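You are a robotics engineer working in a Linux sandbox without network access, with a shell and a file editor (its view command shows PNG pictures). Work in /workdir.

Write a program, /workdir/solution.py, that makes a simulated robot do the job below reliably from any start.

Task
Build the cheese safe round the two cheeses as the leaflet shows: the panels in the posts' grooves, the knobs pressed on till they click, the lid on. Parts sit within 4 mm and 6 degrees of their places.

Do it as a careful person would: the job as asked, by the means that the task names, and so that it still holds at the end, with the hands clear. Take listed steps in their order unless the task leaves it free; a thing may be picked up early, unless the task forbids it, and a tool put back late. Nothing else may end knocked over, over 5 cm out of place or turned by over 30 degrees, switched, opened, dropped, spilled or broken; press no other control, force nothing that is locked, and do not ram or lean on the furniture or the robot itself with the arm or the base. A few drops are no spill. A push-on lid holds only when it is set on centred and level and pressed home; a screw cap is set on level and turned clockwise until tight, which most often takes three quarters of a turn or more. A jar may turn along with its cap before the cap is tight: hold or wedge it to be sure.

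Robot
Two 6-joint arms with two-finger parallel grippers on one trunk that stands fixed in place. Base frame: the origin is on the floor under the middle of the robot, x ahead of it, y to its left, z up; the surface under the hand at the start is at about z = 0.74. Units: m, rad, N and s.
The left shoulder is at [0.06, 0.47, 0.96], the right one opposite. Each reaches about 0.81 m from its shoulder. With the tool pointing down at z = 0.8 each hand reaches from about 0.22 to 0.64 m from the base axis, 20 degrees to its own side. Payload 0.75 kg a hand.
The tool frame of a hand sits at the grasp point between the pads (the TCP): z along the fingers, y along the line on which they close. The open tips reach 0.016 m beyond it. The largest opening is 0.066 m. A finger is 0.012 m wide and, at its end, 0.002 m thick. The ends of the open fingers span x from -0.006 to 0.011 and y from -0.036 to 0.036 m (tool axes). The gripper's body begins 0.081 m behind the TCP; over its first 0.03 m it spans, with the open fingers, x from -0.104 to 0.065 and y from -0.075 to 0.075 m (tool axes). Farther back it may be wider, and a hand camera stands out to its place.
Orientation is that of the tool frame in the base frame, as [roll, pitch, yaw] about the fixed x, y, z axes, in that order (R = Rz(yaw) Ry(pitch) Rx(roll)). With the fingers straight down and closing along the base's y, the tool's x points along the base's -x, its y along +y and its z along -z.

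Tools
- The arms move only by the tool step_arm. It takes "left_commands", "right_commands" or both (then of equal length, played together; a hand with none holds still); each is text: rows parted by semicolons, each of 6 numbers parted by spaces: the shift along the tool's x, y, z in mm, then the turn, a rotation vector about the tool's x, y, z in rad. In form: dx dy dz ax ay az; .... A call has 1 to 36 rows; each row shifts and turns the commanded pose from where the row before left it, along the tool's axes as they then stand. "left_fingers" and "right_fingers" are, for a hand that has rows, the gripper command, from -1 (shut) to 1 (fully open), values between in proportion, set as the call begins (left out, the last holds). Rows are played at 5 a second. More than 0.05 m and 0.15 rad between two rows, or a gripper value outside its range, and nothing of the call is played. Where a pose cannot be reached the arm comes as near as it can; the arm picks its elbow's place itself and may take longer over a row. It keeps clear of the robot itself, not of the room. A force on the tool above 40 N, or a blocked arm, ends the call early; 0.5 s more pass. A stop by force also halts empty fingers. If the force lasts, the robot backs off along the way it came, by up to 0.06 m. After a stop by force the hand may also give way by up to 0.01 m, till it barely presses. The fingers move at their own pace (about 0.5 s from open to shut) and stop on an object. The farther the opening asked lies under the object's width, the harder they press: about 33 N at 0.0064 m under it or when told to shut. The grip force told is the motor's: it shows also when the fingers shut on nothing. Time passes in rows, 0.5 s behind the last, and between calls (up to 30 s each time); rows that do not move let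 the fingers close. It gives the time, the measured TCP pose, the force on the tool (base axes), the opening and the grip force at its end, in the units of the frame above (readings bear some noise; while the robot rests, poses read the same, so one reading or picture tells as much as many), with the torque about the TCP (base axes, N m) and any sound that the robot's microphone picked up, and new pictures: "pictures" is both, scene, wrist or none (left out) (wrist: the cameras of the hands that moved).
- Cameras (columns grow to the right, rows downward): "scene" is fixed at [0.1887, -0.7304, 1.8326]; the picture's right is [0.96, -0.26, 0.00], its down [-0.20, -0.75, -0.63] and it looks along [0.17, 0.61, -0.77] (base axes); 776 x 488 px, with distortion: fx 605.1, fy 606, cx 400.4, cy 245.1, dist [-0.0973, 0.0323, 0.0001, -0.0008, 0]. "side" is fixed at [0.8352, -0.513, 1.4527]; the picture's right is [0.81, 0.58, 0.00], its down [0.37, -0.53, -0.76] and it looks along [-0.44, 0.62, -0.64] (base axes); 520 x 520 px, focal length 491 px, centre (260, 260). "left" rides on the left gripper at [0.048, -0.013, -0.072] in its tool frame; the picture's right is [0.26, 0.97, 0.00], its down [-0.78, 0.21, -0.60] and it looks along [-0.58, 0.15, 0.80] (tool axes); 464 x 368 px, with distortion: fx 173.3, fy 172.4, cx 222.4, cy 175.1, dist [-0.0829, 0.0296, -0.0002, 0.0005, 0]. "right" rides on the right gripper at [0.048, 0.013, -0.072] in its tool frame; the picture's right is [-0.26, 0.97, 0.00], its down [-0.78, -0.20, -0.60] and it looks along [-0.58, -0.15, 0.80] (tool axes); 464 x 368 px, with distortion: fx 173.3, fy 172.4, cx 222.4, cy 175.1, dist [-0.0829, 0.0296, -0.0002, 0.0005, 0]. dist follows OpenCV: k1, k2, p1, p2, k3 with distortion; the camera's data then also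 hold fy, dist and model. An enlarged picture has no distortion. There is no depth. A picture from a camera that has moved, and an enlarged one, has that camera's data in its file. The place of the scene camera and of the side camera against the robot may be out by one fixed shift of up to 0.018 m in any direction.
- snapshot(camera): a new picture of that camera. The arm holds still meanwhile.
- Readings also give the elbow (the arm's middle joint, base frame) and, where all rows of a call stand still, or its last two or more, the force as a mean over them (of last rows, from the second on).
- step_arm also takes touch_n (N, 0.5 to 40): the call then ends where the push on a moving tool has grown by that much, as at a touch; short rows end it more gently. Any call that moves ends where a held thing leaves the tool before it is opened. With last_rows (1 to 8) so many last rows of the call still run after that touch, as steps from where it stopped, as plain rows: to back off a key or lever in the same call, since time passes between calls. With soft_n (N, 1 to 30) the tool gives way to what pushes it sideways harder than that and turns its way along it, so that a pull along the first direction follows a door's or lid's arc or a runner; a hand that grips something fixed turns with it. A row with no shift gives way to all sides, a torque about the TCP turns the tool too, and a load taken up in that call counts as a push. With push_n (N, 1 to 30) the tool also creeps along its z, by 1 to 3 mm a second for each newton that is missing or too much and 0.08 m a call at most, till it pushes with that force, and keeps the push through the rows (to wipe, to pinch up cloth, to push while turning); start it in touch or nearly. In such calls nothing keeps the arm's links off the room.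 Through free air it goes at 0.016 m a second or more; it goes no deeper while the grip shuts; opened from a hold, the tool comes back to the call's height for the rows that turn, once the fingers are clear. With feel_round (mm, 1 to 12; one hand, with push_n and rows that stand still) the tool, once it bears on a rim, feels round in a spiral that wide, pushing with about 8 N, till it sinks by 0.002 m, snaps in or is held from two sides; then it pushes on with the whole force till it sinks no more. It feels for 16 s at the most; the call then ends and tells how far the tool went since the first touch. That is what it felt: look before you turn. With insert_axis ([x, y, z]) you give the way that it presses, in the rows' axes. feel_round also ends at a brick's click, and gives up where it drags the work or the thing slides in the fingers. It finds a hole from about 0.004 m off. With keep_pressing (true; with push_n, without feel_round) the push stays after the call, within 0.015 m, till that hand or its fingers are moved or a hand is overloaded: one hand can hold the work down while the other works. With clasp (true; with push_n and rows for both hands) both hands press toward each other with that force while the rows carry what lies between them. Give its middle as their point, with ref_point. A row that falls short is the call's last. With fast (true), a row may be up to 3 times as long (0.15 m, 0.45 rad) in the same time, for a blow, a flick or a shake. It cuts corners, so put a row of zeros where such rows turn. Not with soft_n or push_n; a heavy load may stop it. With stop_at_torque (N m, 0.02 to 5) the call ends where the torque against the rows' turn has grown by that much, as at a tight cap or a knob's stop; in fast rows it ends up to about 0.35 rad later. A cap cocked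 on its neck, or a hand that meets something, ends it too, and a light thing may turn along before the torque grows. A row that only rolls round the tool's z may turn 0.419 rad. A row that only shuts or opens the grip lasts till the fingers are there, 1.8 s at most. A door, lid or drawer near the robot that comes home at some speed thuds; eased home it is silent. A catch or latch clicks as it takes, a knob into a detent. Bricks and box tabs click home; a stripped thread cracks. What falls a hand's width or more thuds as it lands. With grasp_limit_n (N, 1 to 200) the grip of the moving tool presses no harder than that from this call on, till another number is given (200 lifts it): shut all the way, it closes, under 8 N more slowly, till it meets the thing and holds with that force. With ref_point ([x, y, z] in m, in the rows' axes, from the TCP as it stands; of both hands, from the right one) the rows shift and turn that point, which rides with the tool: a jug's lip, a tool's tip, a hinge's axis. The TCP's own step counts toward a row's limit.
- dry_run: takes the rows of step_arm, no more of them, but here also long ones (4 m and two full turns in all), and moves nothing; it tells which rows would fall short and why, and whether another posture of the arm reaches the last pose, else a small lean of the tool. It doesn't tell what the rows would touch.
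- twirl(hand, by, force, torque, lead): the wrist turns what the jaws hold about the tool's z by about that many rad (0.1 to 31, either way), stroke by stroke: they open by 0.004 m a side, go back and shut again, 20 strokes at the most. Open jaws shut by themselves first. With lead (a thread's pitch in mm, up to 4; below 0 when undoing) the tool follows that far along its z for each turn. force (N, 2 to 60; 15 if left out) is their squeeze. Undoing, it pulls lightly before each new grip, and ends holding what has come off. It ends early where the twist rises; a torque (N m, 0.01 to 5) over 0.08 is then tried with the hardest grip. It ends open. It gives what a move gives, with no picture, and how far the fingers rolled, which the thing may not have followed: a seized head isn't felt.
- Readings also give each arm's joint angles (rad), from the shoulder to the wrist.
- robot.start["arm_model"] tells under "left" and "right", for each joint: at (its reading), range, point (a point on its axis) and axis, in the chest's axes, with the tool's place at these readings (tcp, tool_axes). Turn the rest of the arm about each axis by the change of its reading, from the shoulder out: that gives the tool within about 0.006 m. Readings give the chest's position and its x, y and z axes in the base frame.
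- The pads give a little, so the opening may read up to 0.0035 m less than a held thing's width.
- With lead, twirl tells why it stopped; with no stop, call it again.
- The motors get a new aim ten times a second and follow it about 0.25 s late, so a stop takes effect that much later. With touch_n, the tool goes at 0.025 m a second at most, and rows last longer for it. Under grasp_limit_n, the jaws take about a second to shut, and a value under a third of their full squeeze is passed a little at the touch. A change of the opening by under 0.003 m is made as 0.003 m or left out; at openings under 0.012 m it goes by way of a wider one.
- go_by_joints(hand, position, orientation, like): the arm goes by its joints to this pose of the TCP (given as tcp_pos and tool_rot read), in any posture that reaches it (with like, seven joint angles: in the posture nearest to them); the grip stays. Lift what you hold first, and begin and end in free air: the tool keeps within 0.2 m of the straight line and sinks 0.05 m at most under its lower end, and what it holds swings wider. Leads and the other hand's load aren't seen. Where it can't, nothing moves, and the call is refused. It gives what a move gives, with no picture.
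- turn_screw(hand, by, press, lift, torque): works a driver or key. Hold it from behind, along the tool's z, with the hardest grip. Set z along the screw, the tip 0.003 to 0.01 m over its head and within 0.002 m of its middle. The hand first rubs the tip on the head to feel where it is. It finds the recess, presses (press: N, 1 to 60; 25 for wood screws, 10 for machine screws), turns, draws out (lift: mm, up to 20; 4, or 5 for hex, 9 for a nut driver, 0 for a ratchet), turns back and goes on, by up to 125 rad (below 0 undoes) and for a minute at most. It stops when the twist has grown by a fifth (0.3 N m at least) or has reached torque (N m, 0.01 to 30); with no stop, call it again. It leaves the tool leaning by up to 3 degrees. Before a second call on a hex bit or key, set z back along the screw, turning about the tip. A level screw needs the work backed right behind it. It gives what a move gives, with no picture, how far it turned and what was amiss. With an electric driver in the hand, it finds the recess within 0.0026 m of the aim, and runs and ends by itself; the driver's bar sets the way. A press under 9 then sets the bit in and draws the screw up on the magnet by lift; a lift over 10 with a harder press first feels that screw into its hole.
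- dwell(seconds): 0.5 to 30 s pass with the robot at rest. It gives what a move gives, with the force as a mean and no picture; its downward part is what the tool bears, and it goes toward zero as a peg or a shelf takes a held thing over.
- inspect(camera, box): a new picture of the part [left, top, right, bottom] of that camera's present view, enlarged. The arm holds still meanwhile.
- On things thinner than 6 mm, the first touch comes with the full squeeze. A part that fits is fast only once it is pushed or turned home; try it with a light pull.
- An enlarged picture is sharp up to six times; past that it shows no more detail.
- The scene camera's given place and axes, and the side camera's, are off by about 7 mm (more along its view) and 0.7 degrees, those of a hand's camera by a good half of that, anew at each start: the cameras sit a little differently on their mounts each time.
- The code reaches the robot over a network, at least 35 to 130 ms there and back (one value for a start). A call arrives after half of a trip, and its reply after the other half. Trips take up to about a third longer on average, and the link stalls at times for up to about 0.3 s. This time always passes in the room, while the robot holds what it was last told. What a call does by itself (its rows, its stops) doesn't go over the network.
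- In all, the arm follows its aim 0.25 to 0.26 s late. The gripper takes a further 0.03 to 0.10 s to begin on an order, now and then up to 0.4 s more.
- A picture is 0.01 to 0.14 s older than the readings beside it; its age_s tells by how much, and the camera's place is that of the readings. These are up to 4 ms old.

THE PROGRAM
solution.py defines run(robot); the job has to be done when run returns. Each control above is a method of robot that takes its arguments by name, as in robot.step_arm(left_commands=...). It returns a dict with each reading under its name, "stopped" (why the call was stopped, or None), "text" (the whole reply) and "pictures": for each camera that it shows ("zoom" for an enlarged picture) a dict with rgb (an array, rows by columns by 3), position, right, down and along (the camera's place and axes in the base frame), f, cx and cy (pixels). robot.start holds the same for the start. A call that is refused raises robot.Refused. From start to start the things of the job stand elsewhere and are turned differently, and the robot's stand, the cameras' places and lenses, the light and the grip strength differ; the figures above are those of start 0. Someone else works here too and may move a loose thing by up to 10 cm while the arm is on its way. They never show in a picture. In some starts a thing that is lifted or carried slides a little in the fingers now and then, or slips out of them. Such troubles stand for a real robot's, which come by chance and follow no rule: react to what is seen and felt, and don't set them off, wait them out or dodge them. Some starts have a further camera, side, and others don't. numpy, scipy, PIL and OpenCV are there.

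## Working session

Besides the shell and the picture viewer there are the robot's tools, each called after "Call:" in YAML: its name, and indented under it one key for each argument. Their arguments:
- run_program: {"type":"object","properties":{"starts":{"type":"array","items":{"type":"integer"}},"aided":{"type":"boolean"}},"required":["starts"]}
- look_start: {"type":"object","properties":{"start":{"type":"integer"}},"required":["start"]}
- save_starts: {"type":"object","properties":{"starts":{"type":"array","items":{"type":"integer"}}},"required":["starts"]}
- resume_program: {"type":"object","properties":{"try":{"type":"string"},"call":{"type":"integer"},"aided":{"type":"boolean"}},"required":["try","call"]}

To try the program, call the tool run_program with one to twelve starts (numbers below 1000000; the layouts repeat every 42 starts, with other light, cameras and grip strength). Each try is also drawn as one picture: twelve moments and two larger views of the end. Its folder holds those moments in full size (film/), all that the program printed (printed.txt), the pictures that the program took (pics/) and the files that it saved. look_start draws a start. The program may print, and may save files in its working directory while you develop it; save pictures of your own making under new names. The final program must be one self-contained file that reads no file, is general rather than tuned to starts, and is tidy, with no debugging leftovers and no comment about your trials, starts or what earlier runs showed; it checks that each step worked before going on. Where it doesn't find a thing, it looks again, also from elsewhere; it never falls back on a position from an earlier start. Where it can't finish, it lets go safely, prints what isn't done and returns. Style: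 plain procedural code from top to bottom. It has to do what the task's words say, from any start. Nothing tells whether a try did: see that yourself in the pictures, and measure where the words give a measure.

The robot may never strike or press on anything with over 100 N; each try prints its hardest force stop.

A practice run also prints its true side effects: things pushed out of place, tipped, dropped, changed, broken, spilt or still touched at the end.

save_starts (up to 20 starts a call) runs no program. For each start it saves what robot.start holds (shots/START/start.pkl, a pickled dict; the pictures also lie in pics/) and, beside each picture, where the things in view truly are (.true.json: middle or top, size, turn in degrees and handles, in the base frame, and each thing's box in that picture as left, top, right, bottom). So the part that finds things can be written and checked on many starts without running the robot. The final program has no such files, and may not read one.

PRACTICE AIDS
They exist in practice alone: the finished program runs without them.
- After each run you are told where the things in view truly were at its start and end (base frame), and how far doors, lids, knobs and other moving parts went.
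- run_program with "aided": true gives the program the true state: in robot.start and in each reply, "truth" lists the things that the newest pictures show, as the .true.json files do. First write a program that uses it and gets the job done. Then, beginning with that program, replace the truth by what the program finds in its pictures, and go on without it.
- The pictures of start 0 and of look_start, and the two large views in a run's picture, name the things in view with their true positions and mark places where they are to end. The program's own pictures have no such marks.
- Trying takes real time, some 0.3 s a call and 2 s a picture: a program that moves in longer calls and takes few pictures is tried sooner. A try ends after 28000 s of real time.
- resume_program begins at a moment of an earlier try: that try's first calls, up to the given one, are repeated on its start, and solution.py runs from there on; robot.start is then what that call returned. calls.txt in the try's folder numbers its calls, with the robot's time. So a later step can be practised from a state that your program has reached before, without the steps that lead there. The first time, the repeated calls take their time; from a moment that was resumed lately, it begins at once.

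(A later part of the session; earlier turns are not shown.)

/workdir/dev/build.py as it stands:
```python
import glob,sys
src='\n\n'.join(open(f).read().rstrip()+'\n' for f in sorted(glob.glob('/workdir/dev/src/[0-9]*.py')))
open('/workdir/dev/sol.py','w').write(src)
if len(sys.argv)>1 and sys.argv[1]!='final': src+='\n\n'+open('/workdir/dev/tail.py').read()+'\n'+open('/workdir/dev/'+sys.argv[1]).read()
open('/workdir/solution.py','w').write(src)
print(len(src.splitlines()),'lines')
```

```bash
cd /workdir && cat dev/src/90_job.py dev/src/95_run.py
```

```text
# ---------------------------------------------------------------- the job

def cheapest(options):
    """The option whose plan (its first item) costs least."""
    return min(options, key=lambda option: option[0][0])


def inspect_posts():
    """Finds which way the grooves of the posts in the rack face."""
    for post in loose('post'):
        if not post.get('turned'):
            park('right')
            top = apply(post['pose'], np.array([0, 0, 0.116]))
            travel('left', gaze(top + unit((SHOULDER['left'] - top) * (1, 1, 0)) * 0.02 + (0, 0, 0.17), top, 'left', 0.0))
            rest('left')
            group = group_of(root_thing(post))
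            locate(group, 'left', close_ups(['left'], group))
            pictures = close_ups(['left'], [post])
            set_pose(post, fit_freely(post, pictures, 'left', post['pose'], [2 * MM] * 3 + [0.02, 0.02, 0.08])['pose'])
            post['turned'] = turn_to_grooves(post, pictures) > 3


def lasting(thing, site):
    """What stands round a thing once the safe is up at the site."""
    return shapes_of([t for t in all_but([thing]) if t['on'] is None and t['kind'] not in ('base', 'frame', 'cheese', 'saucer')]) + [(WHOLE_SAFE, site)]


def shut_in(thing, site):
    return thing['kind'] == 'knob' and taking_cost(thing, lasting(thing, site)) > 2.5


def passing_places():
    """The room that has to stay free for passing the cheeses from the right hand to the left."""
    among = shapes_of([t for t in THINGS if t['kind'] not in ROUND + ('base', 'frame')])
    among += shapes_of([t for t in loose('knob') if plan_carry('left', t, among=among)[0] > 2.5])
    spots = [plan_set_down('right', t, among=among)[2] for t in loose('cheese') if plan_carry('left', t, among=among)[0] > 2.5]
    return [(PASSING_PLACE, spot) for spot in spots if spot is not None]


def move_aside(thing, keep_off, site):
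    """Stands a thing where it is out of the way and can be taken again."""
    later = lasting(thing, site) if thing['kind'] == 'knob' else None
    for hand in HANDS:
        _, grasp, spot = plan_set_down(hand, thing, keep_off=keep_off, later=later)
        if grasp is not None:
            pick(hand, thing, grasp)
            return set_down(hand, spot)
    raise Trouble('the %s cannot be moved aside' % thing['kind'])


def move_base(keep_off):
    """Slides the base towards the left arm, after moving the frame and whatever else is in the way."""
    base, frame = THINGS[0], loose('frame')[0]
    cost, way, spot = plan_site(base, frame, keep_off, 0.009)
    if cost > 7:
        cost, way, spot = min((cost - 1, way, spot), plan_site(base, frame, keep_off, 0.002, (-0.3, 0.3)), key=lambda plan: plan[0])
    if not way:
        raise Trouble('there is no site for the base')
    small, keep_off = [t for kind in ROUND for t in loose(kind)], keep_off + swept(way, 0.004) + [(SHAPE['frame'], spot)]
    if spot is not frame['pose']:
        for thing in [t for t in small if gap_between([t], keep_off[-1:]) < 0.012]:
            move_aside(thing, keep_off, way[-1])
        grasp = plan_carry('left', frame, [spot], LIFT)[1]
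        if grasp is None:
            raise Trouble('the frame cannot be moved aside')
        pick('left', frame, grasp)
        set_down('left', spot)
    for thing in small:
        if (brushes(outline_of([thing]), way) or shut_in(thing, way[-1])) and taking_cost(thing) < 3:
            move_aside(thing, keep_off, way[-1])
    for site in way[1:]:
        slide('left', base, plan_slide(base, site), site)


def make_room(kind):
    """Moves the base where the seats for the saucers, or after them those for all other parts, are out of reach."""
    base = THINGS[0]
    if kind == 'saucer' and any(taking_cost(dict(loose(kind)[0], pose=T, on=base), hands=['left']) > 2.5 for T in free_seats(kind)):
        move_base(passing_places())
    if kind in ('cheese', 'post', 'panel') and (LINK['site'] is None or displacement(base, LINK['site']) > 0.03):
        keep_off = passing_places()
        for _ in range(2):
            if reach_cost(base['pose']) > 4 or base['pose'][1, 3] < LINK['middle'] + 0.12:
                move_base(keep_off)
        for knob in loose('knob'):
            if (shut_in(knob, base['pose']) or gap_between([knob], keep_off) < 0) and taking_cost(knob) < np.inf:
                move_aside(knob, keep_off, base['pose'])
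        LINK['site'] = base['pose']


def fetch(kind):
    """Gets a part into a hand that can set it into a free seat, if need be by way of the other hand.  Gives the hand."""
    seats = free_seats(kind)
    if kind == 'post':
        inspect_posts()
    (cost, grasp), hand, thing = cheapest((plan_carry(hand, t, seats), hand, t) for hand in HANDS for t in loose(kind))
    if kind == 'panel' and cost > 1.5:
        (other, first, second, meeting), panel = cheapest((plan_handover('right', t, seats), t) for t in loose(kind))
        if other + 0.7 < cost:
            pick('right', panel, first)
            hand_over('right', panel, second, meeting)
            return 'left'
    elif kind != 'post' and cost > 2.5:
        (other, first, spot), giver, part = cheapest((plan_set_down(giver, t, seats), giver, t) for t in loose(kind) for giver in HANDS)
        if other + 1 < cost:
            pick(giver, part, first)
            set_down(giver, spot)
            hand, thing = 'left', part
            cost, grasp = plan_carry(hand, thing, seats)
    if grasp is None:
        cost, *how = cheapest([(plan_rack_shift(t),) for t in loose(kind)])[0]
        if cost < np.inf:
            slide(*how)
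            return fetch(kind)
        raise Trouble('no way to bring a %s into place' % kind)
    pick(hand, thing, grasp)
    return hand


def put_in(hand):
    """Sets the held part into its place in the safe and checks it."""
    thing = ARM[hand]['held']
    LINK['heard'] = ''
    seat = set_into(hand, THINGS[0], free_seats(thing['kind']), size_of(thing, 'rise'), size_of(thing, 'entry'))
    check_seat(hand, thing, seat)
    for _ in range(3):
        if thing['kind'] == 'knob' and not clicked():
            press_home(hand, thing)
            check_seat(hand, thing, seat)
    thing['clicked'] = clicked()


def put_away(hand):
    """Sets the held thing back into its rack, or on a free spot of the table nearby."""
    thing = ARM[hand]['held']
    if thing['home']:
        return set_into(hand, thing['home'][0], slots_of(thing), LIFT, 17 * MM)
    half = np.abs(SHAPE[thing['kind']]['corners'][:, :2]).max()
    spots, room = table_spots(0.6 * half - 0.018, 0.012, shapes_of(all_but([thing])), half + 0.01)
    liking = norm(spots - thing['pose'][:3, 3]) + 8 * np.maximum(0, half + 0.04 - room)
    for spot in spots[np.argsort(liking)[:300]]:
        for turn in (0, 0.2, -0.2, 0.4, -0.4) if half > 0.05 else (0,):
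            T = pose(rz(yaw_of(thing['pose']) + turn), spot)
            if gap_between([new_thing(thing['kind'], T)], shapes_of(all_but([thing]))) > 8 * MM and best_goal(hand, [T], LIFT)[0] < 3:
                return set_down(hand, T)
    raise Trouble('there is no room to set the %s down' % thing['kind'])


def pick_up_fallen(thing):
    """Takes a thing that lies askew with a grasp that lets it be set upright."""
    upright = slots_of(thing) or [shift(*middle_of(thing)[:2], TABLE) @ turn for turn in turns(4)]
    for slack in (0.0, 0.05):
        plans = [(best_grasp(thing, stance_of(hand, thing, LIFT, slack=slack), thing['pose'], stance_of(hand, thing, LIFT, []), upright), hand)
                 for hand in HANDS]
        (_, grasp), hand = cheapest(plans)
        if grasp is not None:
            return pick(hand, thing, grasp)
    raise Trouble('the fallen %s cannot be taken' % thing['kind'])


def recover(kind, again):
    """Sorts things out after a step has failed.  A held part is kept if it can go straight in and again is true."""
    for hand in HANDS:
        if ARM[hand]['held']:
            check_hold(hand)
    take_stock(list(CAMERA))
    while True:
        holder = next((hand for hand in HANDS if ARM[hand]['held']), None)
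        thing = ARM[holder]['held'] if holder else next((t for t in THINGS if t['lost'] or t['askew']), None)
        if thing is None:
            return
        if holder:
            in_order = again and thing['kind'] == kind and not any(t['lost'] or t['askew'] for t in THINGS)
            if in_order and best_goal(holder, free_seats(kind), size_of(thing, 'rise'))[0] < np.inf:
                return
            put_away(holder)
        elif thing['lost']:
            find_again(thing)
        else:
            pick_up_fallen(thing)


def build_in(kind):
    """Brings the parts of one kind into their places, sorting things out and trying again where a step fails."""
    failures = 0
    while loose(kind):
        try:
            if failures:
                recover(kind, failures < 3)
            hand = next((hand for hand in HANDS if ARM[hand]['held']), None)
            if hand is None:
                make_room(kind)
                hand = fetch(kind)
            put_in(hand)
            failures = 0
        except Exception as trouble:
            failures += 1
            if failures > 8:
                raise
            print('Trying again: %s.' % trouble)
def get_ready():
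    """Calibrates the arms and finds the parts, starting afresh where that fails."""
    for attempt in (1, 2, 3):
        try:
            return survey(*calibrate(attempt))
        except Exception as trouble:
            THINGS.clear()
            if attempt == 3:
                raise
            print('Trying again: %s.' % trouble)


def stand_clear(hand):
    """Puts down whatever the hand still holds, as gently as it can, and takes the arm out of the way."""
    if ARM[hand]['held']:
        try:
            put_away(hand)
        except Exception:
            thing = ARM[hand]['held']
            if thing:
                glide(hand, shift(z=TABLE - corners_of([thing])[:, 2].min()) @ tool_at(hand), 0.004, touch_n=12)
                let_go(hand, size_of(thing, 'opening'))
    park(hand)


def left_to_do():
    undone = []
    for kind, seats in SEATS.items():
        missing = len(seats) - sum(t['kind'] == kind and t['seated'] for t in THINGS)
        undone += ['%d of %d %ss not in place' % (missing, len(seats), kind)] * (missing > 0)
    silent = sum(t['kind'] == 'knob' and t['seated'] and not t['clicked'] for t in THINGS)
    return undone + ['%d knobs have not clicked' % silent] * (silent > 0)


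def run(robot):
    try:
        set_up(robot)
        get_ready()
        for kind in SEATS:
            build_in(kind)
    except Exception as trouble:
        print('Giving up: %s.' % trouble)
    for hand in HANDS:
        try:
            stand_clear(hand)
        except Exception as trouble:
            print('The %s arm could not stand clear: %s.' % (hand, trouble))
    undone = left_to_do()
    print('Not done: %s.' % '; '.join(undone) if undone else 'The cheese safe is built.')
```

```bash
cd /workdir && cat dev/x_a.py && cat dev/ov.sh && python dev/build.py x_a.py && wc -l solution.py && python -c "import ast;ast.parse(open('solution.py').read())"
```

```text
RES=None
_run=run
def run(robot):
    if RES:
        globals().update(set_up=lambda r:resume(robot,*RES),get_ready=lambda:0)
    _N['verbose']=True
    _run(Rec(robot)); checkpoint('end')
#!/bin/bash
# ov.sh RUN... : overview of troubles
for r in "$@"; do for d in /workdir/runs/$r; do echo "== ${d##*/}"; grep -h "PRINT\|STOCK\|FOUND\|TESTDROP\|make_out\| ! " $d/log.txt | grep -v "heard: snap$\|test drop\|has slipped out\|PRINT.*was stopped" | sed 's/Trying again: //; s/; the commanded.*//; s/  */ /g' | awk '{k=$0; sub(/^ *[0-9]+ +[0-9]+/,"",k); if (k==l) next; l=k; print}' | cut -c1-${W:-150} | head -${N:-25}; done; done
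2453 lines
2453 solution.py
```

```bash
cd /workdir && cat dev/src/80_skills.py
```

```text
# ---------------------------------------------------------------- taking and setting

def holds(hand, thing):
    return abs(ARM[hand]['width'] - size_of(thing, 'width')) < (2.9 * MM if size_of(thing, 'width') < 0.01 else 5 * MM)


def wiggle(hand):
    """Moves the tool's aim round in small level circles, keeping its push.  Tells whether it got through."""
    aim = ARM[hand]['aim']
    angles = np.arange(1, 17) * np.pi / 4
    ring = [joints_for(hand, shift(r * np.cos(a), r * np.sin(a)) @ tool_at(hand, aim), 0.1)
            for r, a in zip(np.minimum(angles, 4) * MM, angles)]
    return send(hand, [q for q in ring if q is not None] + [aim] * 2)


def lower(hand, T, step=7 * MM, give=3.5 * MM):
    """Moves the tool straight to T in short steps.  Gives how far short of T it was held up, or 0.

    A held thing that sticks is wiggled.
    """
    start = tool_at(hand)
    length = norm(T[:3, 3] - start[:3, 3])
    way, n = unit(T[:3, 3] - start[:3, 3]), int(length / step) + 1
    short = lambda: (T[:3, 3] - tool_at(hand)[:3, 3]) @ way
    for left in np.linspace(length, 0, n + 1)[1:]:
        through = glide(hand, shift(*-left * way) @ T, 0.4 * length / n + 1e-4, learn=False)
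        if through and short() > left + give and left > 0 and ARM[hand]['held']:
            through = wiggle(hand)
        if not through or short() > left + give:
            return max(short(), 1e-4)
    return 0.0


def approach(hand, thing, grasp):
    """Brings the open fingers round a thing, looking at it on the way."""
    held = holder_of(thing)
    anchor(hand, ARM[hand]['aim'])
    travel(hand, thing['pose'] @ grasp @ shift(z=-BACK), size_of(thing, 'opening'))
    for back in (0.022, 0.0):
        rest(hand)
        if back and not held:
            watch_table(hand)
        before = thing['pose']
        pictures = close_ups([hand], [thing])
        if not held and not thing['askew']:
            group = group_of(root_thing(thing))
            locate(group, hand, pictures + (close_ups([hand], group) if len(group) > 1 and back else []))
        if held or thing['on'] or thing['askew']:
            fit = fit_freely(thing, pictures, hand, thing['pose'] @ grasp, [3 * MM] * 3 + [0.04] * 3)
            if not convincing(fit):
                thing['lost'] = not held
                raise Trouble('the %s is not seen clearly' % thing['kind'])
            set_pose(thing, fit['pose'])
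        if norm((before @ grasp - thing['pose'] @ grasp)[:3, 3]) > 0.01:
            raise Moved('the %s has moved' % thing['kind'])
        T = thing['pose'] @ grasp
        if back:
            glide(hand, T @ shift(z=-back))
            settle(hand, T @ shift(z=-back), within=1.2 * MM)
        elif lower(hand, T, 0.012, 5.5 * MM):
            glide(hand, T @ shift(z=-BACK))
            thing['failed'].append(grasp)
            raise Trouble('the fingers met something at the %s' % thing['kind'])
    settle(hand, T, within=1.0 * MM, tries=3)


def close_on(hand, thing):
    rest(hand, 2, fingers=0.0)
    rest(hand, 2)
    if not holds(hand, thing):
        thing['failed'].append(inv(thing['pose']) @ tool_at(hand))
        let_go(hand, size_of(thing, 'opening'))
        raise Trouble('the grip on the %s failed' % thing['kind'])


def take_hold(hand, thing):
    ARM[hand].update(held=thing, grip=inv(tool_at(hand)) @ thing['pose'])
    thing.update(on=None, seated=False, askew=False)


def let_go(hand, opening):
    """Opens the fingers and draws them back."""
    ARM[hand].update(held=None, grip=None)
    rest(hand, 2, fingers=opening)
    glide(hand, tool_at(hand) @ shift(z=-BACK), 0.008)


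def check_hold(hand):
    """Lets the arm come to rest and makes sure that the hand still holds its thing."""
    thing = ARM[hand]['held']
    rest(hand)
    if ARM[hand]['width'] < 1.2 * MM:
        ARM[hand].update(held=None, grip=None)
        thing.update(lost=True, askew=True, pose=shift(z=TABLE - corners_of([thing])[:, 2].min()) @ thing['pose'])
        raise Trouble('the %s has slipped out of the hand' % thing['kind'])


def pick(hand, thing, grasp):
    park(OTHER[hand])
    approach(hand, thing, grasp)
    close_on(hand, thing)
    take_hold(hand, thing)
    glide(hand, shift(z=LIFT) @ tool_at(hand), 0.005)
    check_hold(hand)
    measure_grip(hand, close_ups([hand] + fixed_cameras(), [thing]))


def best_goal(hand, places, rise):
    """Of the held thing's poses in these places, the cost of the one that suits the grip best, and that pose."""
    thing, goals = ARM[hand]['held'], [(np.inf, None)]
    for slack, extra in ((0.0, 0), (0.05, 2)):
        stance = stance_of(hand, thing, rise, slack=slack)
        goals += [(extra + stance(T @ inv(ARM[hand]['grip'])), T) for T in like_poses(thing, places)]
    return min(goals, key=lambda goal: goal[0])


def set_into(hand, holder, seats, rise, entry):
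    """Sets the held thing into the one of the holder's seats that suits the grip best, and lets go.  Gives the seat.

    The thing is brought rise above it and starts to enter it entry above it.
    """
    thing = ARM[hand]['held']
    goal = best_goal(hand, seats, rise)[1]
    if goal is None:
        raise Trouble('the %s cannot be set in with this grip' % thing['kind'])
    seat = inv(holder['pose']) @ goal
    tool = lambda height: shift(z=height) @ holder['pose'] @ seat @ inv(ARM[hand]['grip'])
    ends = lambda: apply(ARM[hand]['grip'], size_of(thing, 'ends'))

    def look():
        check_hold(hand)
        there = [thing, new_thing(thing['kind'], holder['pose'] @ seat)] if rise < 0.1 else [thing]
        pictures = close_ups([hand] + fixed_cameras(), there, 0.015)
        measure_grip(hand, pictures)
        locate(group_of(holder), hand, pictures + close_ups([hand], group_of(holder)))

    travel(hand, tool(rise))
    look()
    for _ in range(3):
        glide(hand, tool(entry + 4 * MM), 0.005)
        settle(hand, tool(entry + 4 * MM), ends(), 1.2 * MM)
        look()
        settle(hand, tool(entry + 4 * MM), ends())
        if lower(hand, tool(0)) < (5 if thing['kind'] == 'knob' else 3) * MM:
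            check_hold(hand)
            let_go(hand, size_of(thing, 'opening'))
            thing.update(pose=holder['pose'] @ seat, on=holder)
            return seat
    glide(hand, tool(rise), 0.005)
    raise Trouble('the %s does not go into its place' % thing['kind'])


def check_seat(hand, thing, seat):
    """Measures a part that has been let go and notes it as seated if it sits right."""
    base = THINGS[0]
    thing['seated'] = False
    rest(hand)
    pictures = close_ups([hand] + fixed_cameras(), [thing], 0.015)
    locate(group_of(base), hand, pictures + close_ups([hand], group_of(base)))
    fit = fit_freely(thing, pictures, hand, thing['pose'], [3 * MM] * 3 + [0.05] * 3)
    thing.update(pose=fit['pose'], lost=not convincing(fit))
    miss = untwist(inv(base['pose'] @ seat) @ fit['pose'])
    if thing['lost'] or norm(miss[:2]) > 2.8 * MM or abs(miss[2]) > 3.2 * MM or norm(miss[3:]) > 0.09:
        raise Trouble('the %s does not sit right' % thing['kind'])
    thing.update(pose=base['pose'] @ seat @ twist(miss * (1, 1, 0, 0, 0, 0) * (thing['kind'] in ('saucer', 'cheese'))), seated=True)


def clicked():
    return 'snap' in LINK['heard'] or 'click' in LINK['heard']


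def press_home(hand, knob):
    """Presses a knob straight down with the shut fingertips, harder step by step, till it clicks."""
    grasp = plan_carry(hand, knob)[1]
    R = (tool_at(hand) if grasp is None else knob['pose'] @ grasp)[:3, :3]
    tip = np.array([2.5 - 5.5 * np.clip(R[2, 0] / 0.15, -1, 1), 0, 16]) * MM
    T = pose(R, apply(knob['pose'], np.array([0, 0, 23 * MM])) - R @ tip)
    travel(hand, shift(z=0.015) @ T, 0.0)
    glide(hand, shift(z=5 * MM) @ T, 0.004)
    settle(hand, shift(z=5 * MM) @ T, tip[None])
    glide(hand, T, 0.003, learn=False)
    points, axes, tool = joint_axes(hand, ARM[hand]['q'])
    q, lever = ARM[hand]['q'], -np.cross(axes, apply(tool, tip) - points)[:, 2]
    forth, back = friction_lag(hand, q, 1), friction_lag(hand, q, -1)
    start = q + (forth + back) / 2 + (forth - back) / 2 * np.clip(lever / 0.02, -1, 1)
    for force in range(3, 60, 3):
        if not send(hand, [start + force * lever / STIFFNESS] * 2) or clicked() or LINK['reply'][hand + '_contact_force'][2] > 34:
            break
    glide(hand, shift(z=0.035) @ T, 0.008, learn=False)
    rest(hand, 2, fingers=size_of(knob, 'opening'))


def set_down(hand, T):
    """Stands the held thing on the table at T."""
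    thing = ARM[hand]['held']
    T = best_goal(hand, [T], LIFT)[1]
    if T is None:
        raise Trouble('the %s cannot be set down with this grip' % thing['kind'])
    tool = lambda height: shift(z=height) @ T @ inv(ARM[hand]['grip'])
    travel(hand, tool(LIFT))
    check_hold(hand)
    measure_grip(hand, close_ups([hand], [thing]))
    watch_table(hand)
    glide(hand, tool(8 * MM), 0.006)
    if lower(hand, tool(-1 * MM), 5 * MM) > 8 * MM:
        glide(hand, tool(LIFT), 0.006)
        raise Trouble('the %s met something on its way down' % thing['kind'])
    check_hold(hand)
    thing['pose'] = pose(rz(yaw_of(thing['pose'])), (*thing['pose'][:2, 3], TABLE))
    let_go(hand, size_of(thing, 'opening'))
    rest(hand)
    locate([thing], hand, close_ups([hand], [thing]))


def hand_over(giver, thing, second, meeting):
    taker = OTHER[giver]
    travel(giver, meeting @ inv(ARM[giver]['grip']))
    check_hold(giver)
    measure_grip(giver, close_ups([giver] + fixed_cameras(), [thing]))
    approach(taker, thing, second)
    close_on(taker, thing)
    take_hold(taker, thing)
    let_go(giver, size_of(thing, 'opening'))
    park(giver)
    check_hold(taker)
    measure_grip(taker, close_ups([taker] + fixed_cameras(), [thing]))


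def slide(hand, thing, grasp, site):
    """Draws the base or a rack over the table to the site, holding it or a thing that stands in it."""
    root = root_thing(thing)
    park(OTHER[hand])
    approach(hand, thing, grasp)
    close_on(hand, thing)
    grip, group = inv(tool_at(hand)) @ resting_pose(root), group_of(root)
    glide(hand, site @ inv(grip), 0.005, learn=False)
    T = tool_at(hand) @ grip
    move_things(group, pose(rz(yaw_of(T)), (*T[:2, 3], TABLE)) @ inv(root['pose']))
    glide(hand, tool_at(hand) @ shift(z=-0.5 * MM), learn=False)
    let_go(hand, size_of(thing, 'opening'))
    rest(hand)
    locate(group, hand, close_ups([hand] + fixed_cameras(), group))
```

```bash
kill 9173; cd /workdir
```

```text
(no output)
```

Call:
run_program:
  starts: [2,4,7,11,12,13,14,15]
  aided: true

```text
start 2: the program crashed; ended at 0 s after 0 calls; force stops 0; side effects: none; picture: runs/021_start2/film.png
truly, at the start (base frame, m): cheese safe base middle [0.494, 0.146, 0.754], turned -80.0 degrees; grooved corner post middle [0.332, 0.519, 0.823], turned -84.0 degrees; grooved corner post middle [0.338, 0.463, 0.823], turned -174.0 degrees; grooved corner post middle [0.344, 0.407, 0.823], turned -174.0 degrees; grooved corner post middle [0.35, 0.352, 0.823], turned 6.0 degrees; gauze panel middle [0.332, -0.078, 0.802], turned -90.0 degrees; gauze panel middle [0.374, -0.078, 0.802], turned -90.0 degrees; gauze panel middle [0.416, -0.078, 0.802], turned -90.0 degrees; gauze panel middle [0.458, -0.078, 0.802], turned -90.0 degrees; small clay saucer middle [0.377, 0.639, 0.75], turned -161.0 degrees; small hard cheese middle [0.425, -0.257, 0.762], turned -100.0 degrees; small clay saucer middle [0.502, 0.639, 0.75], turned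 -176.0 degrees; small hard cheese middle [0.501, -0.3, 0.762], turned -16.0 degrees; top frame middle [0.562, 0.388, 0.746], turned 4.0 degrees; green safe lid middle [0.586, -0.077, 0.758], turned -7.0 degrees; red corner knob middle [0.338, 0.164, 0.751], turned -149.0 degrees
truly, at the end (base frame, m): cheese safe base middle [0.494, 0.146, 0.754], turned -80.0 degrees; grooved corner post middle [0.332, 0.519, 0.823], turned -84.0 degrees; grooved corner post middle [0.338, 0.463, 0.823], turned -174.0 degrees; grooved corner post middle [0.344, 0.407, 0.823], turned -174.0 degrees; grooved corner post middle [0.35, 0.352, 0.823], turned 6.0 degrees; gauze panel middle [0.332, -0.078, 0.802], turned -90.0 degrees; gauze panel middle [0.374, -0.078, 0.802], turned -90.0 degrees; gauze panel middle [0.416, -0.078, 0.802], turned -90.0 degrees; gauze panel middle [0.458, -0.078, 0.802], turned -90.0 degrees; small clay saucer middle [0.377, 0.639, 0.75], turned -161.0 degrees; small hard cheese middle [0.425, -0.257, 0.762], turned -100.0 degrees; small clay saucer middle [0.502, 0.639, 0.75], turned -176.0 degrees; small hard cheese middle [0.501, -0.3, 0.762], turned -16.0 degrees; top frame middle [0.562, 0.388, 0.746], turned 4.0 degrees; green safe lid middle [0.586, -0.077, 0.758], turned -7.0 degrees; red corner knob middle [0.338, 0.164, 0.751], turned -149.0 degrees
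Traceback (most recent call last):
  File "solution.py", line 2405, in <module>
    wrap('slide_base',lambda r,h,g,s:log('  slid',untwist(inv(s)@THINGS[0]['pose'])*1000))
    ~~~~^^^^^^^^^^^^^^^^^^^^^^^^^^^^^^^^^^^^^^^^^^^^^^^^^^^^^^^^^^^^^^^^^^^^^^^^^^^^^^^^^^
  File "solution.py", line 2368, in wrap
    f=globals()[name]
      ~~~~~~~~~^^^^^^
KeyError: 'slide_base'

start 4: the program crashed; ended at 0 s after 0 calls; force stops 0; side effects: none; picture: runs/021_start4/film.png
truly, at the start (base frame, m): cheese safe base middle [0.485, 0.172, 0.754], turned -91.0 degrees; grooved corner post middle [0.347, 0.518, 0.823], turned -80.0 degrees; grooved corner post middle [0.356, 0.463, 0.823], turned -170.0 degrees; grooved corner post middle [0.366, 0.408, 0.823], turned -170.0 degrees; grooved corner post middle [0.375, 0.353, 0.823], turned 10.0 degrees; gauze panel middle [0.32, -0.122, 0.802], turned -88.0 degrees; gauze panel middle [0.362, -0.121, 0.802], turned -88.0 degrees; gauze panel middle [0.404, -0.119, 0.802], turned -88.0 degrees; gauze panel middle [0.446, -0.117, 0.802], turned -88.0 degrees; small clay saucer middle [0.351, 0.67, 0.75], turned 25.0 degrees; small hard cheese middle [0.439, 0.026, 0.762], turned -4.0 degrees; small clay saucer middle [0.529, 0.57, 0.75], turned 94.0 degrees; small hard cheese middle [0.42, -0.378, 0.762], turned 129.0 degrees; top frame middle [0.556, 0.403, 0.746], turned -88.0 degrees; green safe lid middle [0.633, -0.197, 0.758], turned -1.0 degrees; red corner knob middle [0.33, 0.273, 0.751], turned -97.0 degrees
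truly, at the end (base frame, m): cheese safe base middle [0.485, 0.172, 0.754], turned -91.0 degrees; grooved corner post middle [0.347, 0.518, 0.823], turned -80.0 degrees; grooved corner post middle [0.356, 0.463, 0.823], turned -170.0 degrees; grooved corner post middle [0.366, 0.408, 0.823], turned -170.0 degrees; grooved corner post middle [0.375, 0.353, 0.823], turned 10.0 degrees; gauze panel middle [0.32, -0.122, 0.802], turned -88.0 degrees; gauze panel middle [0.362, -0.121, 0.802], turned -88.0 degrees; gauze panel middle [0.404, -0.119, 0.802], turned -88.0 degrees; gauze panel middle [0.446, -0.117, 0.802], turned -88.0 degrees; small clay saucer middle [0.351, 0.67, 0.75], turned 25.0 degrees; small hard cheese middle [0.439, 0.026, 0.762], turned -4.0 degrees; small clay saucer middle [0.529, 0.57, 0.75], turned 94.0 degrees; small hard cheese middle [0.42, -0.378, 0.762], turned 129.0 degrees; top frame middle [0.556, 0.403, 0.746], turned -88.0 degrees; green safe lid middle [0.633, -0.197, 0.758], turned -1.0 degrees; red corner knob middle [0.33, 0.273, 0.751], turned -97.0 degrees
Traceback (most recent call last):
  File "solution.py", line 2405, in <module>
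    wrap('slide_base',lambda r,h,g,s:log('  slid',untwist(inv(s)@THINGS[0]['pose'])*1000))
    ~~~~^^^^^^^^^^^^^^^^^^^^^^^^^^^^^^^^^^^^^^^^^^^^^^^^^^^^^^^^^^^^^^^^^^^^^^^^^^^^^^^^^^
  File "solution.py", line 2368, in wrap
    f=globals()[name]
      ~~~~~~~~~^^^^^^
KeyError: 'slide_base'

start 7: the program crashed; ended at 0 s after 0 calls; force stops 0; side effects: none; picture: runs/021_start7/film.png
truly, at the start (base frame, m): cheese safe base middle [0.494, 0.181, 0.754], turned -98.0 degrees; grooved corner post middle [0.367, 0.541, 0.823], turned -84.0 degrees; grooved corner post middle [0.373, 0.486, 0.823], turned -174.0 degrees; grooved corner post middle [0.379, 0.43, 0.823], turned -174.0 degrees; grooved corner post middle [0.385, 0.375, 0.823], turned 6.0 degrees; gauze panel middle [0.321, -0.038, 0.802], turned -92.0 degrees; gauze panel middle [0.363, -0.04, 0.802], turned -92.0 degrees; gauze panel middle [0.405, -0.041, 0.802], turned -92.0 degrees; gauze panel middle [0.447, -0.043, 0.802], turned -92.0 degrees; small clay saucer middle [0.354, 0.659, 0.75], turned 4.0 degrees; small hard cheese middle [0.621, -0.156, 0.762], turned 55.0 degrees; small clay saucer middle [0.47, 0.688, 0.75], turned 135.0 degrees; small hard cheese middle [0.466, -0.315, 0.762], turned -65.0 degrees; top frame middle [0.538, 0.459, 0.746], turned -92.0 degrees; green safe lid middle [0.58, -0.028, 0.758], turned -90.0 degrees; red corner knob middle [0.297, 0.221, 0.751], turned -92.0 degrees
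truly, at the end (base frame, m): cheese safe base middle [0.494, 0.181, 0.754], turned -98.0 degrees; grooved corner post middle [0.367, 0.541, 0.823], turned -84.0 degrees; grooved corner post middle [0.373, 0.486, 0.823], turned -174.0 degrees; grooved corner post middle [0.379, 0.43, 0.823], turned -174.0 degrees; grooved corner post middle [0.385, 0.375, 0.823], turned 6.0 degrees; gauze panel middle [0.321, -0.038, 0.802], turned -92.0 degrees; gauze panel middle [0.363, -0.04, 0.802], turned -92.0 degrees; gauze panel middle [0.405, -0.041, 0.802], turned -92.0 degrees; gauze panel middle [0.447, -0.043, 0.802], turned -92.0 degrees; small clay saucer middle [0.354, 0.659, 0.75], turned 4.0 degrees; small hard cheese middle [0.621, -0.156, 0.762], turned 55.0 degrees; small clay saucer middle [0.47, 0.688, 0.75], turned 135.0 degrees; small hard cheese middle [0.466, -0.315, 0.762], turned -65.0 degrees; top frame middle [0.538, 0.459, 0.746], turned -92.0 degrees; green safe lid middle [0.58, -0.028, 0.758], turned -90.0 degrees; red corner knob middle [0.297, 0.221, 0.751], turned -92.0 degrees
Traceback (most recent call last):
  File "solution.py", line 2405, in <module>
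    wrap('slide_base',lambda r,h,g,s:log('  slid',untwist(inv(s)@THINGS[0]['pose'])*1000))
    ~~~~^^^^^^^^^^^^^^^^^^^^^^^^^^^^^^^^^^^^^^^^^^^^^^^^^^^^^^^^^^^^^^^^^^^^^^^^^^^^^^^^^^
  File "solution.py", line 2368, in wrap
    f=globals()[name]
      ~~~~~~~~~^^^^^^
KeyError: 'slide_base'

start 11: the program crashed; ended at 0 s after 0 calls; force stops 0; side effects: none; picture: runs/021_start11/film.png
truly, at the start (base frame, m): cheese safe base middle [0.492, 0.036, 0.754], turned -81.0 degrees; grooved corner post middle [0.331, 0.415, 0.823], turned -88.0 degrees; grooved corner post middle [0.333, 0.359, 0.823], turned -178.0 degrees; grooved corner post middle [0.334, 0.303, 0.823], turned -178.0 degrees; grooved corner post middle [0.336, 0.247, 0.823], turned 2.0 degrees; gauze panel middle [0.33, -0.221, 0.802], turned -90.0 degrees; gauze panel middle [0.372, -0.221, 0.802], turned -90.0 degrees; gauze panel middle [0.414, -0.221, 0.802], turned -90.0 degrees; gauze panel middle [0.456, -0.222, 0.802], turned -90.0 degrees; small clay saucer middle [0.576, 0.478, 0.75], turned -11.0 degrees; small hard cheese middle [0.347, -0.45, 0.762], turned -174.0 degrees; small clay saucer middle [0.45, 0.472, 0.75], turned 167.0 degrees; small hard cheese middle [0.625, -0.345, 0.762], turned 71.0 degrees; top frame middle [0.526, 0.277, 0.746], turned -95.0 degrees; green safe lid middle [0.574, -0.174, 0.758], turned -88.0 degrees; red corner knob middle [0.336, 0.162, 0.751], turned -128.0 degrees
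truly, at the end (base frame, m): cheese safe base middle [0.492, 0.036, 0.754], turned -81.0 degrees; grooved corner post middle [0.331, 0.415, 0.823], turned -88.0 degrees; grooved corner post middle [0.333, 0.359, 0.823], turned -178.0 degrees; grooved corner post middle [0.334, 0.303, 0.823], turned -178.0 degrees; grooved corner post middle [0.336, 0.247, 0.823], turned 2.0 degrees; gauze panel middle [0.33, -0.221, 0.802], turned -90.0 degrees; gauze panel middle [0.372, -0.221, 0.802], turned -90.0 degrees; gauze panel middle [0.414, -0.221, 0.802], turned -90.0 degrees; gauze panel middle [0.456, -0.222, 0.802], turned -90.0 degrees; small clay saucer middle [0.576, 0.478, 0.75], turned -11.0 degrees; small hard cheese middle [0.347, -0.45, 0.762], turned -174.0 degrees; small clay saucer middle [0.45, 0.472, 0.75], turned 167.0 degrees; small hard cheese middle [0.625, -0.345, 0.762], turned 71.0 degrees; top frame middle [0.526, 0.277, 0.746], turned -95.0 degrees; green safe lid middle [0.574, -0.174, 0.758], turned -88.0 degrees; red corner knob middle [0.336, 0.162, 0.751], turned -128.0 degrees
Traceback (most recent call last):
  File "solution.py", line 2405, in <module>
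    wrap('slide_base',lambda r,h,g,s:log('  slid',untwist(inv(s)@THINGS[0]['pose'])*1000))
    ~~~~^^^^^^^^^^^^^^^^^^^^^^^^^^^^^^^^^^^^^^^^^^^^^^^^^^^^^^^^^^^^^^^^^^^^^^^^^^^^^^^^^^
  File "solution.py", line 2368, in wrap
    f=globals()[name]
      ~~~~~~~~~^^^^^^
KeyError: 'slide_base'

start 12: the program crashed; ended at 0 s after 0 calls; force stops 0; side effects: none; picture: runs/021_start12/film.png
truly, at the start (base frame, m): cheese safe base middle [0.495, 0.095, 0.754], turned 87.0 degrees; grooved corner post middle [0.28, 0.438, 0.823], turned -88.0 degrees; grooved corner post middle [0.281, 0.382, 0.823], turned -178.0 degrees; grooved corner post middle [0.283, 0.326, 0.823], turned -178.0 degrees; grooved corner post middle [0.285, 0.27, 0.823], turned 2.0 degrees; gauze panel middle [0.285, -0.14, 0.802], turned -85.0 degrees; gauze panel middle [0.327, -0.137, 0.802], turned -85.0 degrees; gauze panel middle [0.369, -0.133, 0.802], turned -85.0 degrees; gauze panel middle [0.41, -0.13, 0.802], turned -85.0 degrees; small clay saucer middle [0.316, 0.559, 0.75], turned 106.0 degrees; small hard cheese middle [0.508, -0.247, 0.762], turned -68.0 degrees; small clay saucer middle [0.543, 0.526, 0.75], turned 24.0 degrees; small hard cheese middle [0.404, -0.281, 0.762], turned 97.0 degrees; top frame middle [0.502, 0.326, 0.746], turned -175.0 degrees; green safe lid middle [0.539, -0.12, 0.758], turned -87.0 degrees; red corner knob middle [0.35, 0.176, 0.751], turned 34.0 degrees
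truly, at the end (base frame, m): cheese safe base middle [0.495, 0.095, 0.754], turned 87.0 degrees; grooved corner post middle [0.28, 0.438, 0.823], turned -88.0 degrees; grooved corner post middle [0.281, 0.382, 0.823], turned -178.0 degrees; grooved corner post middle [0.283, 0.326, 0.823], turned -178.0 degrees; grooved corner post middle [0.285, 0.27, 0.823], turned 2.0 degrees; gauze panel middle [0.285, -0.14, 0.802], turned -85.0 degrees; gauze panel middle [0.327, -0.137, 0.802], turned -85.0 degrees; gauze panel middle [0.369, -0.133, 0.802], turned -85.0 degrees; gauze panel middle [0.41, -0.13, 0.802], turned -85.0 degrees; small clay saucer middle [0.316, 0.559, 0.75], turned 106.0 degrees; small hard cheese middle [0.508, -0.247, 0.762], turned -68.0 degrees; small clay saucer middle [0.543, 0.526, 0.75], turned 24.0 degrees; small hard cheese middle [0.404, -0.281, 0.762], turned 97.0 degrees; top frame middle [0.502, 0.326, 0.746], turned -175.0 degrees; green safe lid middle [0.539, -0.12, 0.758], turned -87.0 degrees; red corner knob middle [0.35, 0.176, 0.751], turned 34.0 degrees
Traceback (most recent call last):
  File "solution.py", line 2405, in <module>
    wrap('slide_base',lambda r,h,g,s:log('  slid',untwist(inv(s)@THINGS[0]['pose'])*1000))
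    ~~~~^^^^^^^^^^^^^^^^^^^^^^^^^^^^^^^^^^^^^^^^^^^^^^^^^^^^^^^^^^^^^^^^^^^^^^^^^^^^^^^^^^
  File "solution.py", line 2368, in wrap
    f=globals()[name]
      ~~~~~~~~~^^^^^^
KeyError: 'slide_base'

start 13: the program crashed; ended at 0 s after 0 calls; force stops 0; side effects: none; picture: runs/021_start13/film.png
truly, at the start (base frame, m): cheese safe base middle [0.487, 0.106, 0.754], turned -90.0 degrees; grooved corner post middle [0.368, 0.444, 0.823], turned -95.0 degrees; grooved corner post middle [0.363, 0.388, 0.823], turned 175.0 degrees; grooved corner post middle [0.358, 0.332, 0.823], turned 175.0 degrees; grooved corner post middle [0.353, 0.276, 0.823], turned -5.0 degrees; gauze panel middle [0.329, -0.119, 0.802], turned -91.0 degrees; gauze panel middle [0.371, -0.12, 0.802], turned -91.0 degrees; gauze panel middle [0.413, -0.121, 0.802], turned -91.0 degrees; gauze panel middle [0.455, -0.121, 0.802], turned -91.0 degrees; small clay saucer middle [0.444, 0.622, 0.75], turned 122.0 degrees; small hard cheese middle [0.51, -0.298, 0.762], turned -170.0 degrees; small clay saucer middle [0.65, 0.547, 0.75], turned 91.0 degrees; small hard cheese middle [0.426, -0.393, 0.762], turned 124.0 degrees; top frame middle [0.537, 0.338, 0.746], turned -91.0 degrees; green safe lid middle [0.586, -0.146, 0.758], turned -87.0 degrees; red corner knob middle [0.353, 0.134, 0.751], turned 127.0 degrees
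truly, at the end (base frame, m): cheese safe base middle [0.487, 0.106, 0.754], turned -90.0 degrees; grooved corner post middle [0.368, 0.444, 0.823], turned -95.0 degrees; grooved corner post middle [0.363, 0.388, 0.823], turned 175.0 degrees; grooved corner post middle [0.358, 0.332, 0.823], turned 175.0 degrees; grooved corner post middle [0.353, 0.276, 0.823], turned -5.0 degrees; gauze panel middle [0.329, -0.119, 0.802], turned -91.0 degrees; gauze panel middle [0.371, -0.12, 0.802], turned -91.0 degrees; gauze panel middle [0.413, -0.121, 0.802], turned -91.0 degrees; gauze panel middle [0.455, -0.121, 0.802], turned -91.0 degrees; small clay saucer middle [0.444, 0.622, 0.75], turned 122.0 degrees; small hard cheese middle [0.51, -0.298, 0.762], turned -170.0 degrees; small clay saucer middle [0.65, 0.547, 0.75], turned 91.0 degrees; small hard cheese middle [0.426, -0.393, 0.762], turned 124.0 degrees; top frame middle [0.537, 0.338, 0.746], turned -91.0 degrees; green safe lid middle [0.586, -0.146, 0.758], turned -87.0 degrees; red corner knob middle [0.353, 0.134, 0.751], turned 127.0 degrees
Traceback (most recent call last):
  File "solution.py", line 2405, in <module>
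    wrap('slide_base',lambda r,h,g,s:log('  slid',untwist(inv(s)@THINGS[0]['pose'])*1000))
    ~~~~^^^^^^^^^^^^^^^^^^^^^^^^^^^^^^^^^^^^^^^^^^^^^^^^^^^^^^^^^^^^^^^^^^^^^^^^^^^^^^^^^^
  File "solution.py", line 2368, in wrap
    f=globals()[name]
      ~~~~~~~~~^^^^^^
KeyError: 'slide_base'

start 14: the program crashed; ended at 0 s after 0 calls; force stops 0; side effects: none; picture: runs/021_start14/film.png
truly, at the start (base frame, m): cheese safe base middle [0.498, 0.003, 0.754], turned -91.0 degrees; grooved corner post middle [0.334, 0.363, 0.823], turned -92.0 degrees; grooved corner post middle [0.332, 0.307, 0.823], turned 178.0 degrees; grooved corner post middle [0.33, 0.251, 0.823], turned 178.0 degrees; grooved corner post middle [0.328, 0.196, 0.823], turned -2.0 degrees; gauze panel middle [0.324, -0.222, 0.802], turned -94.0 degrees; gauze panel middle [0.366, -0.225, 0.802], turned -94.0 degrees; gauze panel middle [0.408, -0.228, 0.802], turned -94.0 degrees; gauze panel middle [0.45, -0.231, 0.802], turned -94.0 degrees; small clay saucer middle [0.424, 0.543, 0.75], turned 3.0 degrees; small hard cheese middle [0.604, -0.446, 0.762], turned -116.0 degrees; small clay saucer middle [0.537, 0.461, 0.75], turned 119.0 degrees; small hard cheese middle [0.405, -0.406, 0.762], turned 40.0 degrees; top frame middle [0.545, 0.246, 0.746], turned 5.0 degrees; green safe lid middle [0.587, -0.252, 0.758], turned -112.0 degrees; red corner knob middle [0.35, 0.049, 0.751], turned 99.0 degrees
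truly, at the end (base frame, m): cheese safe base middle [0.498, 0.003, 0.754], turned -91.0 degrees; grooved corner post middle [0.334, 0.363, 0.823], turned -92.0 degrees; grooved corner post middle [0.332, 0.307, 0.823], turned 178.0 degrees; grooved corner post middle [0.33, 0.251, 0.823], turned 178.0 degrees; grooved corner post middle [0.328, 0.196, 0.823], turned -2.0 degrees; gauze panel middle [0.324, -0.222, 0.802], turned -94.0 degrees; gauze panel middle [0.366, -0.225, 0.802], turned -94.0 degrees; gauze panel middle [0.408, -0.228, 0.802], turned -94.0 degrees; gauze panel middle [0.45, -0.231, 0.802], turned -94.0 degrees; small clay saucer middle [0.424, 0.543, 0.75], turned 3.0 degrees; small hard cheese middle [0.604, -0.446, 0.762], turned -116.0 degrees; small clay saucer middle [0.537, 0.461, 0.75], turned 119.0 degrees; small hard cheese middle [0.405, -0.406, 0.762], turned 40.0 degrees; top frame middle [0.545, 0.246, 0.746], turned 5.0 degrees; green safe lid middle [0.587, -0.252, 0.758], turned -112.0 degrees; red corner knob middle [0.35, 0.049, 0.751], turned 99.0 degrees
Traceback (most recent call last):
  File "solution.py", line 2405, in <module>
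    wrap('slide_base',lambda r,h,g,s:log('  slid',untwist(inv(s)@THINGS[0]['pose'])*1000))
    ~~~~^^^^^^^^^^^^^^^^^^^^^^^^^^^^^^^^^^^^^^^^^^^^^^^^^^^^^^^^^^^^^^^^^^^^^^^^^^^^^^^^^^
  File "solution.py", line 2368, in wrap
    f=globals()[name]
      ~~~~~~~~~^^^^^^
KeyError: 'slide_base'

start 15: the program crashed; ended at 0 s after 0 calls; force stops 0; side effects: none; picture: runs/021_start15/film.png
truly, at the start (base frame, m): cheese safe base middle [0.489, 0.056, 0.754], turned -91.0 degrees; grooved corner post middle [0.367, 0.377, 0.823], turned -88.0 degrees; grooved corner post middle [0.369, 0.321, 0.823], turned -178.0 degrees; grooved corner post middle [0.371, 0.265, 0.823], turned -178.0 degrees; grooved corner post middle [0.373, 0.21, 0.823], turned 2.0 degrees; gauze panel middle [0.309, -0.177, 0.802], turned -87.0 degrees; gauze panel middle [0.35, -0.175, 0.802], turned -87.0 degrees; gauze panel middle [0.392, -0.173, 0.802], turned -87.0 degrees; gauze panel middle [0.434, -0.171, 0.802], turned -87.0 degrees; small clay saucer middle [0.368, 0.532, 0.75], turned -162.0 degrees; small hard cheese middle [0.412, -0.402, 0.762], turned 87.0 degrees; small clay saucer middle [0.624, 0.487, 0.75], turned 127.0 degrees; small hard cheese middle [0.532, -0.298, 0.762], turned 30.0 degrees; top frame middle [0.525, 0.286, 0.746], turned -89.0 degrees; green safe lid middle [0.688, -0.255, 0.758], turned -5.0 degrees; red corner knob middle [0.623, -0.011, 0.751], turned 159.0 degrees
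truly, at the end (base frame, m): cheese safe base middle [0.489, 0.056, 0.754], turned -91.0 degrees; grooved corner post middle [0.367, 0.377, 0.823], turned -88.0 degrees; grooved corner post middle [0.369, 0.321, 0.823], turned -178.0 degrees; grooved corner post middle [0.371, 0.265, 0.823], turned -178.0 degrees; grooved corner post middle [0.373, 0.21, 0.823], turned 2.0 degrees; gauze panel middle [0.309, -0.177, 0.802], turned -87.0 degrees; gauze panel middle [0.35, -0.175, 0.802], turned -87.0 degrees; gauze panel middle [0.392, -0.173, 0.802], turned -87.0 degrees; gauze panel middle [0.434, -0.171, 0.802], turned -87.0 degrees; small clay saucer middle [0.368, 0.532, 0.75], turned -162.0 degrees; small hard cheese middle [0.412, -0.402, 0.762], turned 87.0 degrees; small clay saucer middle [0.624, 0.487, 0.75], turned 127.0 degrees; small hard cheese middle [0.532, -0.298, 0.762], turned 30.0 degrees; top frame middle [0.525, 0.286, 0.746], turned -89.0 degrees; green safe lid middle [0.688, -0.255, 0.758], turned -5.0 degrees; red corner knob middle [0.623, -0.011, 0.751], turned 159.0 degrees
Traceback (most recent call last):
  File "solution.py", line 2405, in <module>
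    wrap('slide_base',lambda r,h,g,s:log('  slid',untwist(inv(s)@THINGS[0]['pose'])*1000))
    ~~~~^^^^^^^^^^^^^^^^^^^^^^^^^^^^^^^^^^^^^^^^^^^^^^^^^^^^^^^^^^^^^^^^^^^^^^^^^^^^^^^^^^
  File "solution.py", line 2368, in wrap
    f=globals()[name]
      ~~~~~~~~~^^^^^^
KeyError: 'slide_base'
```

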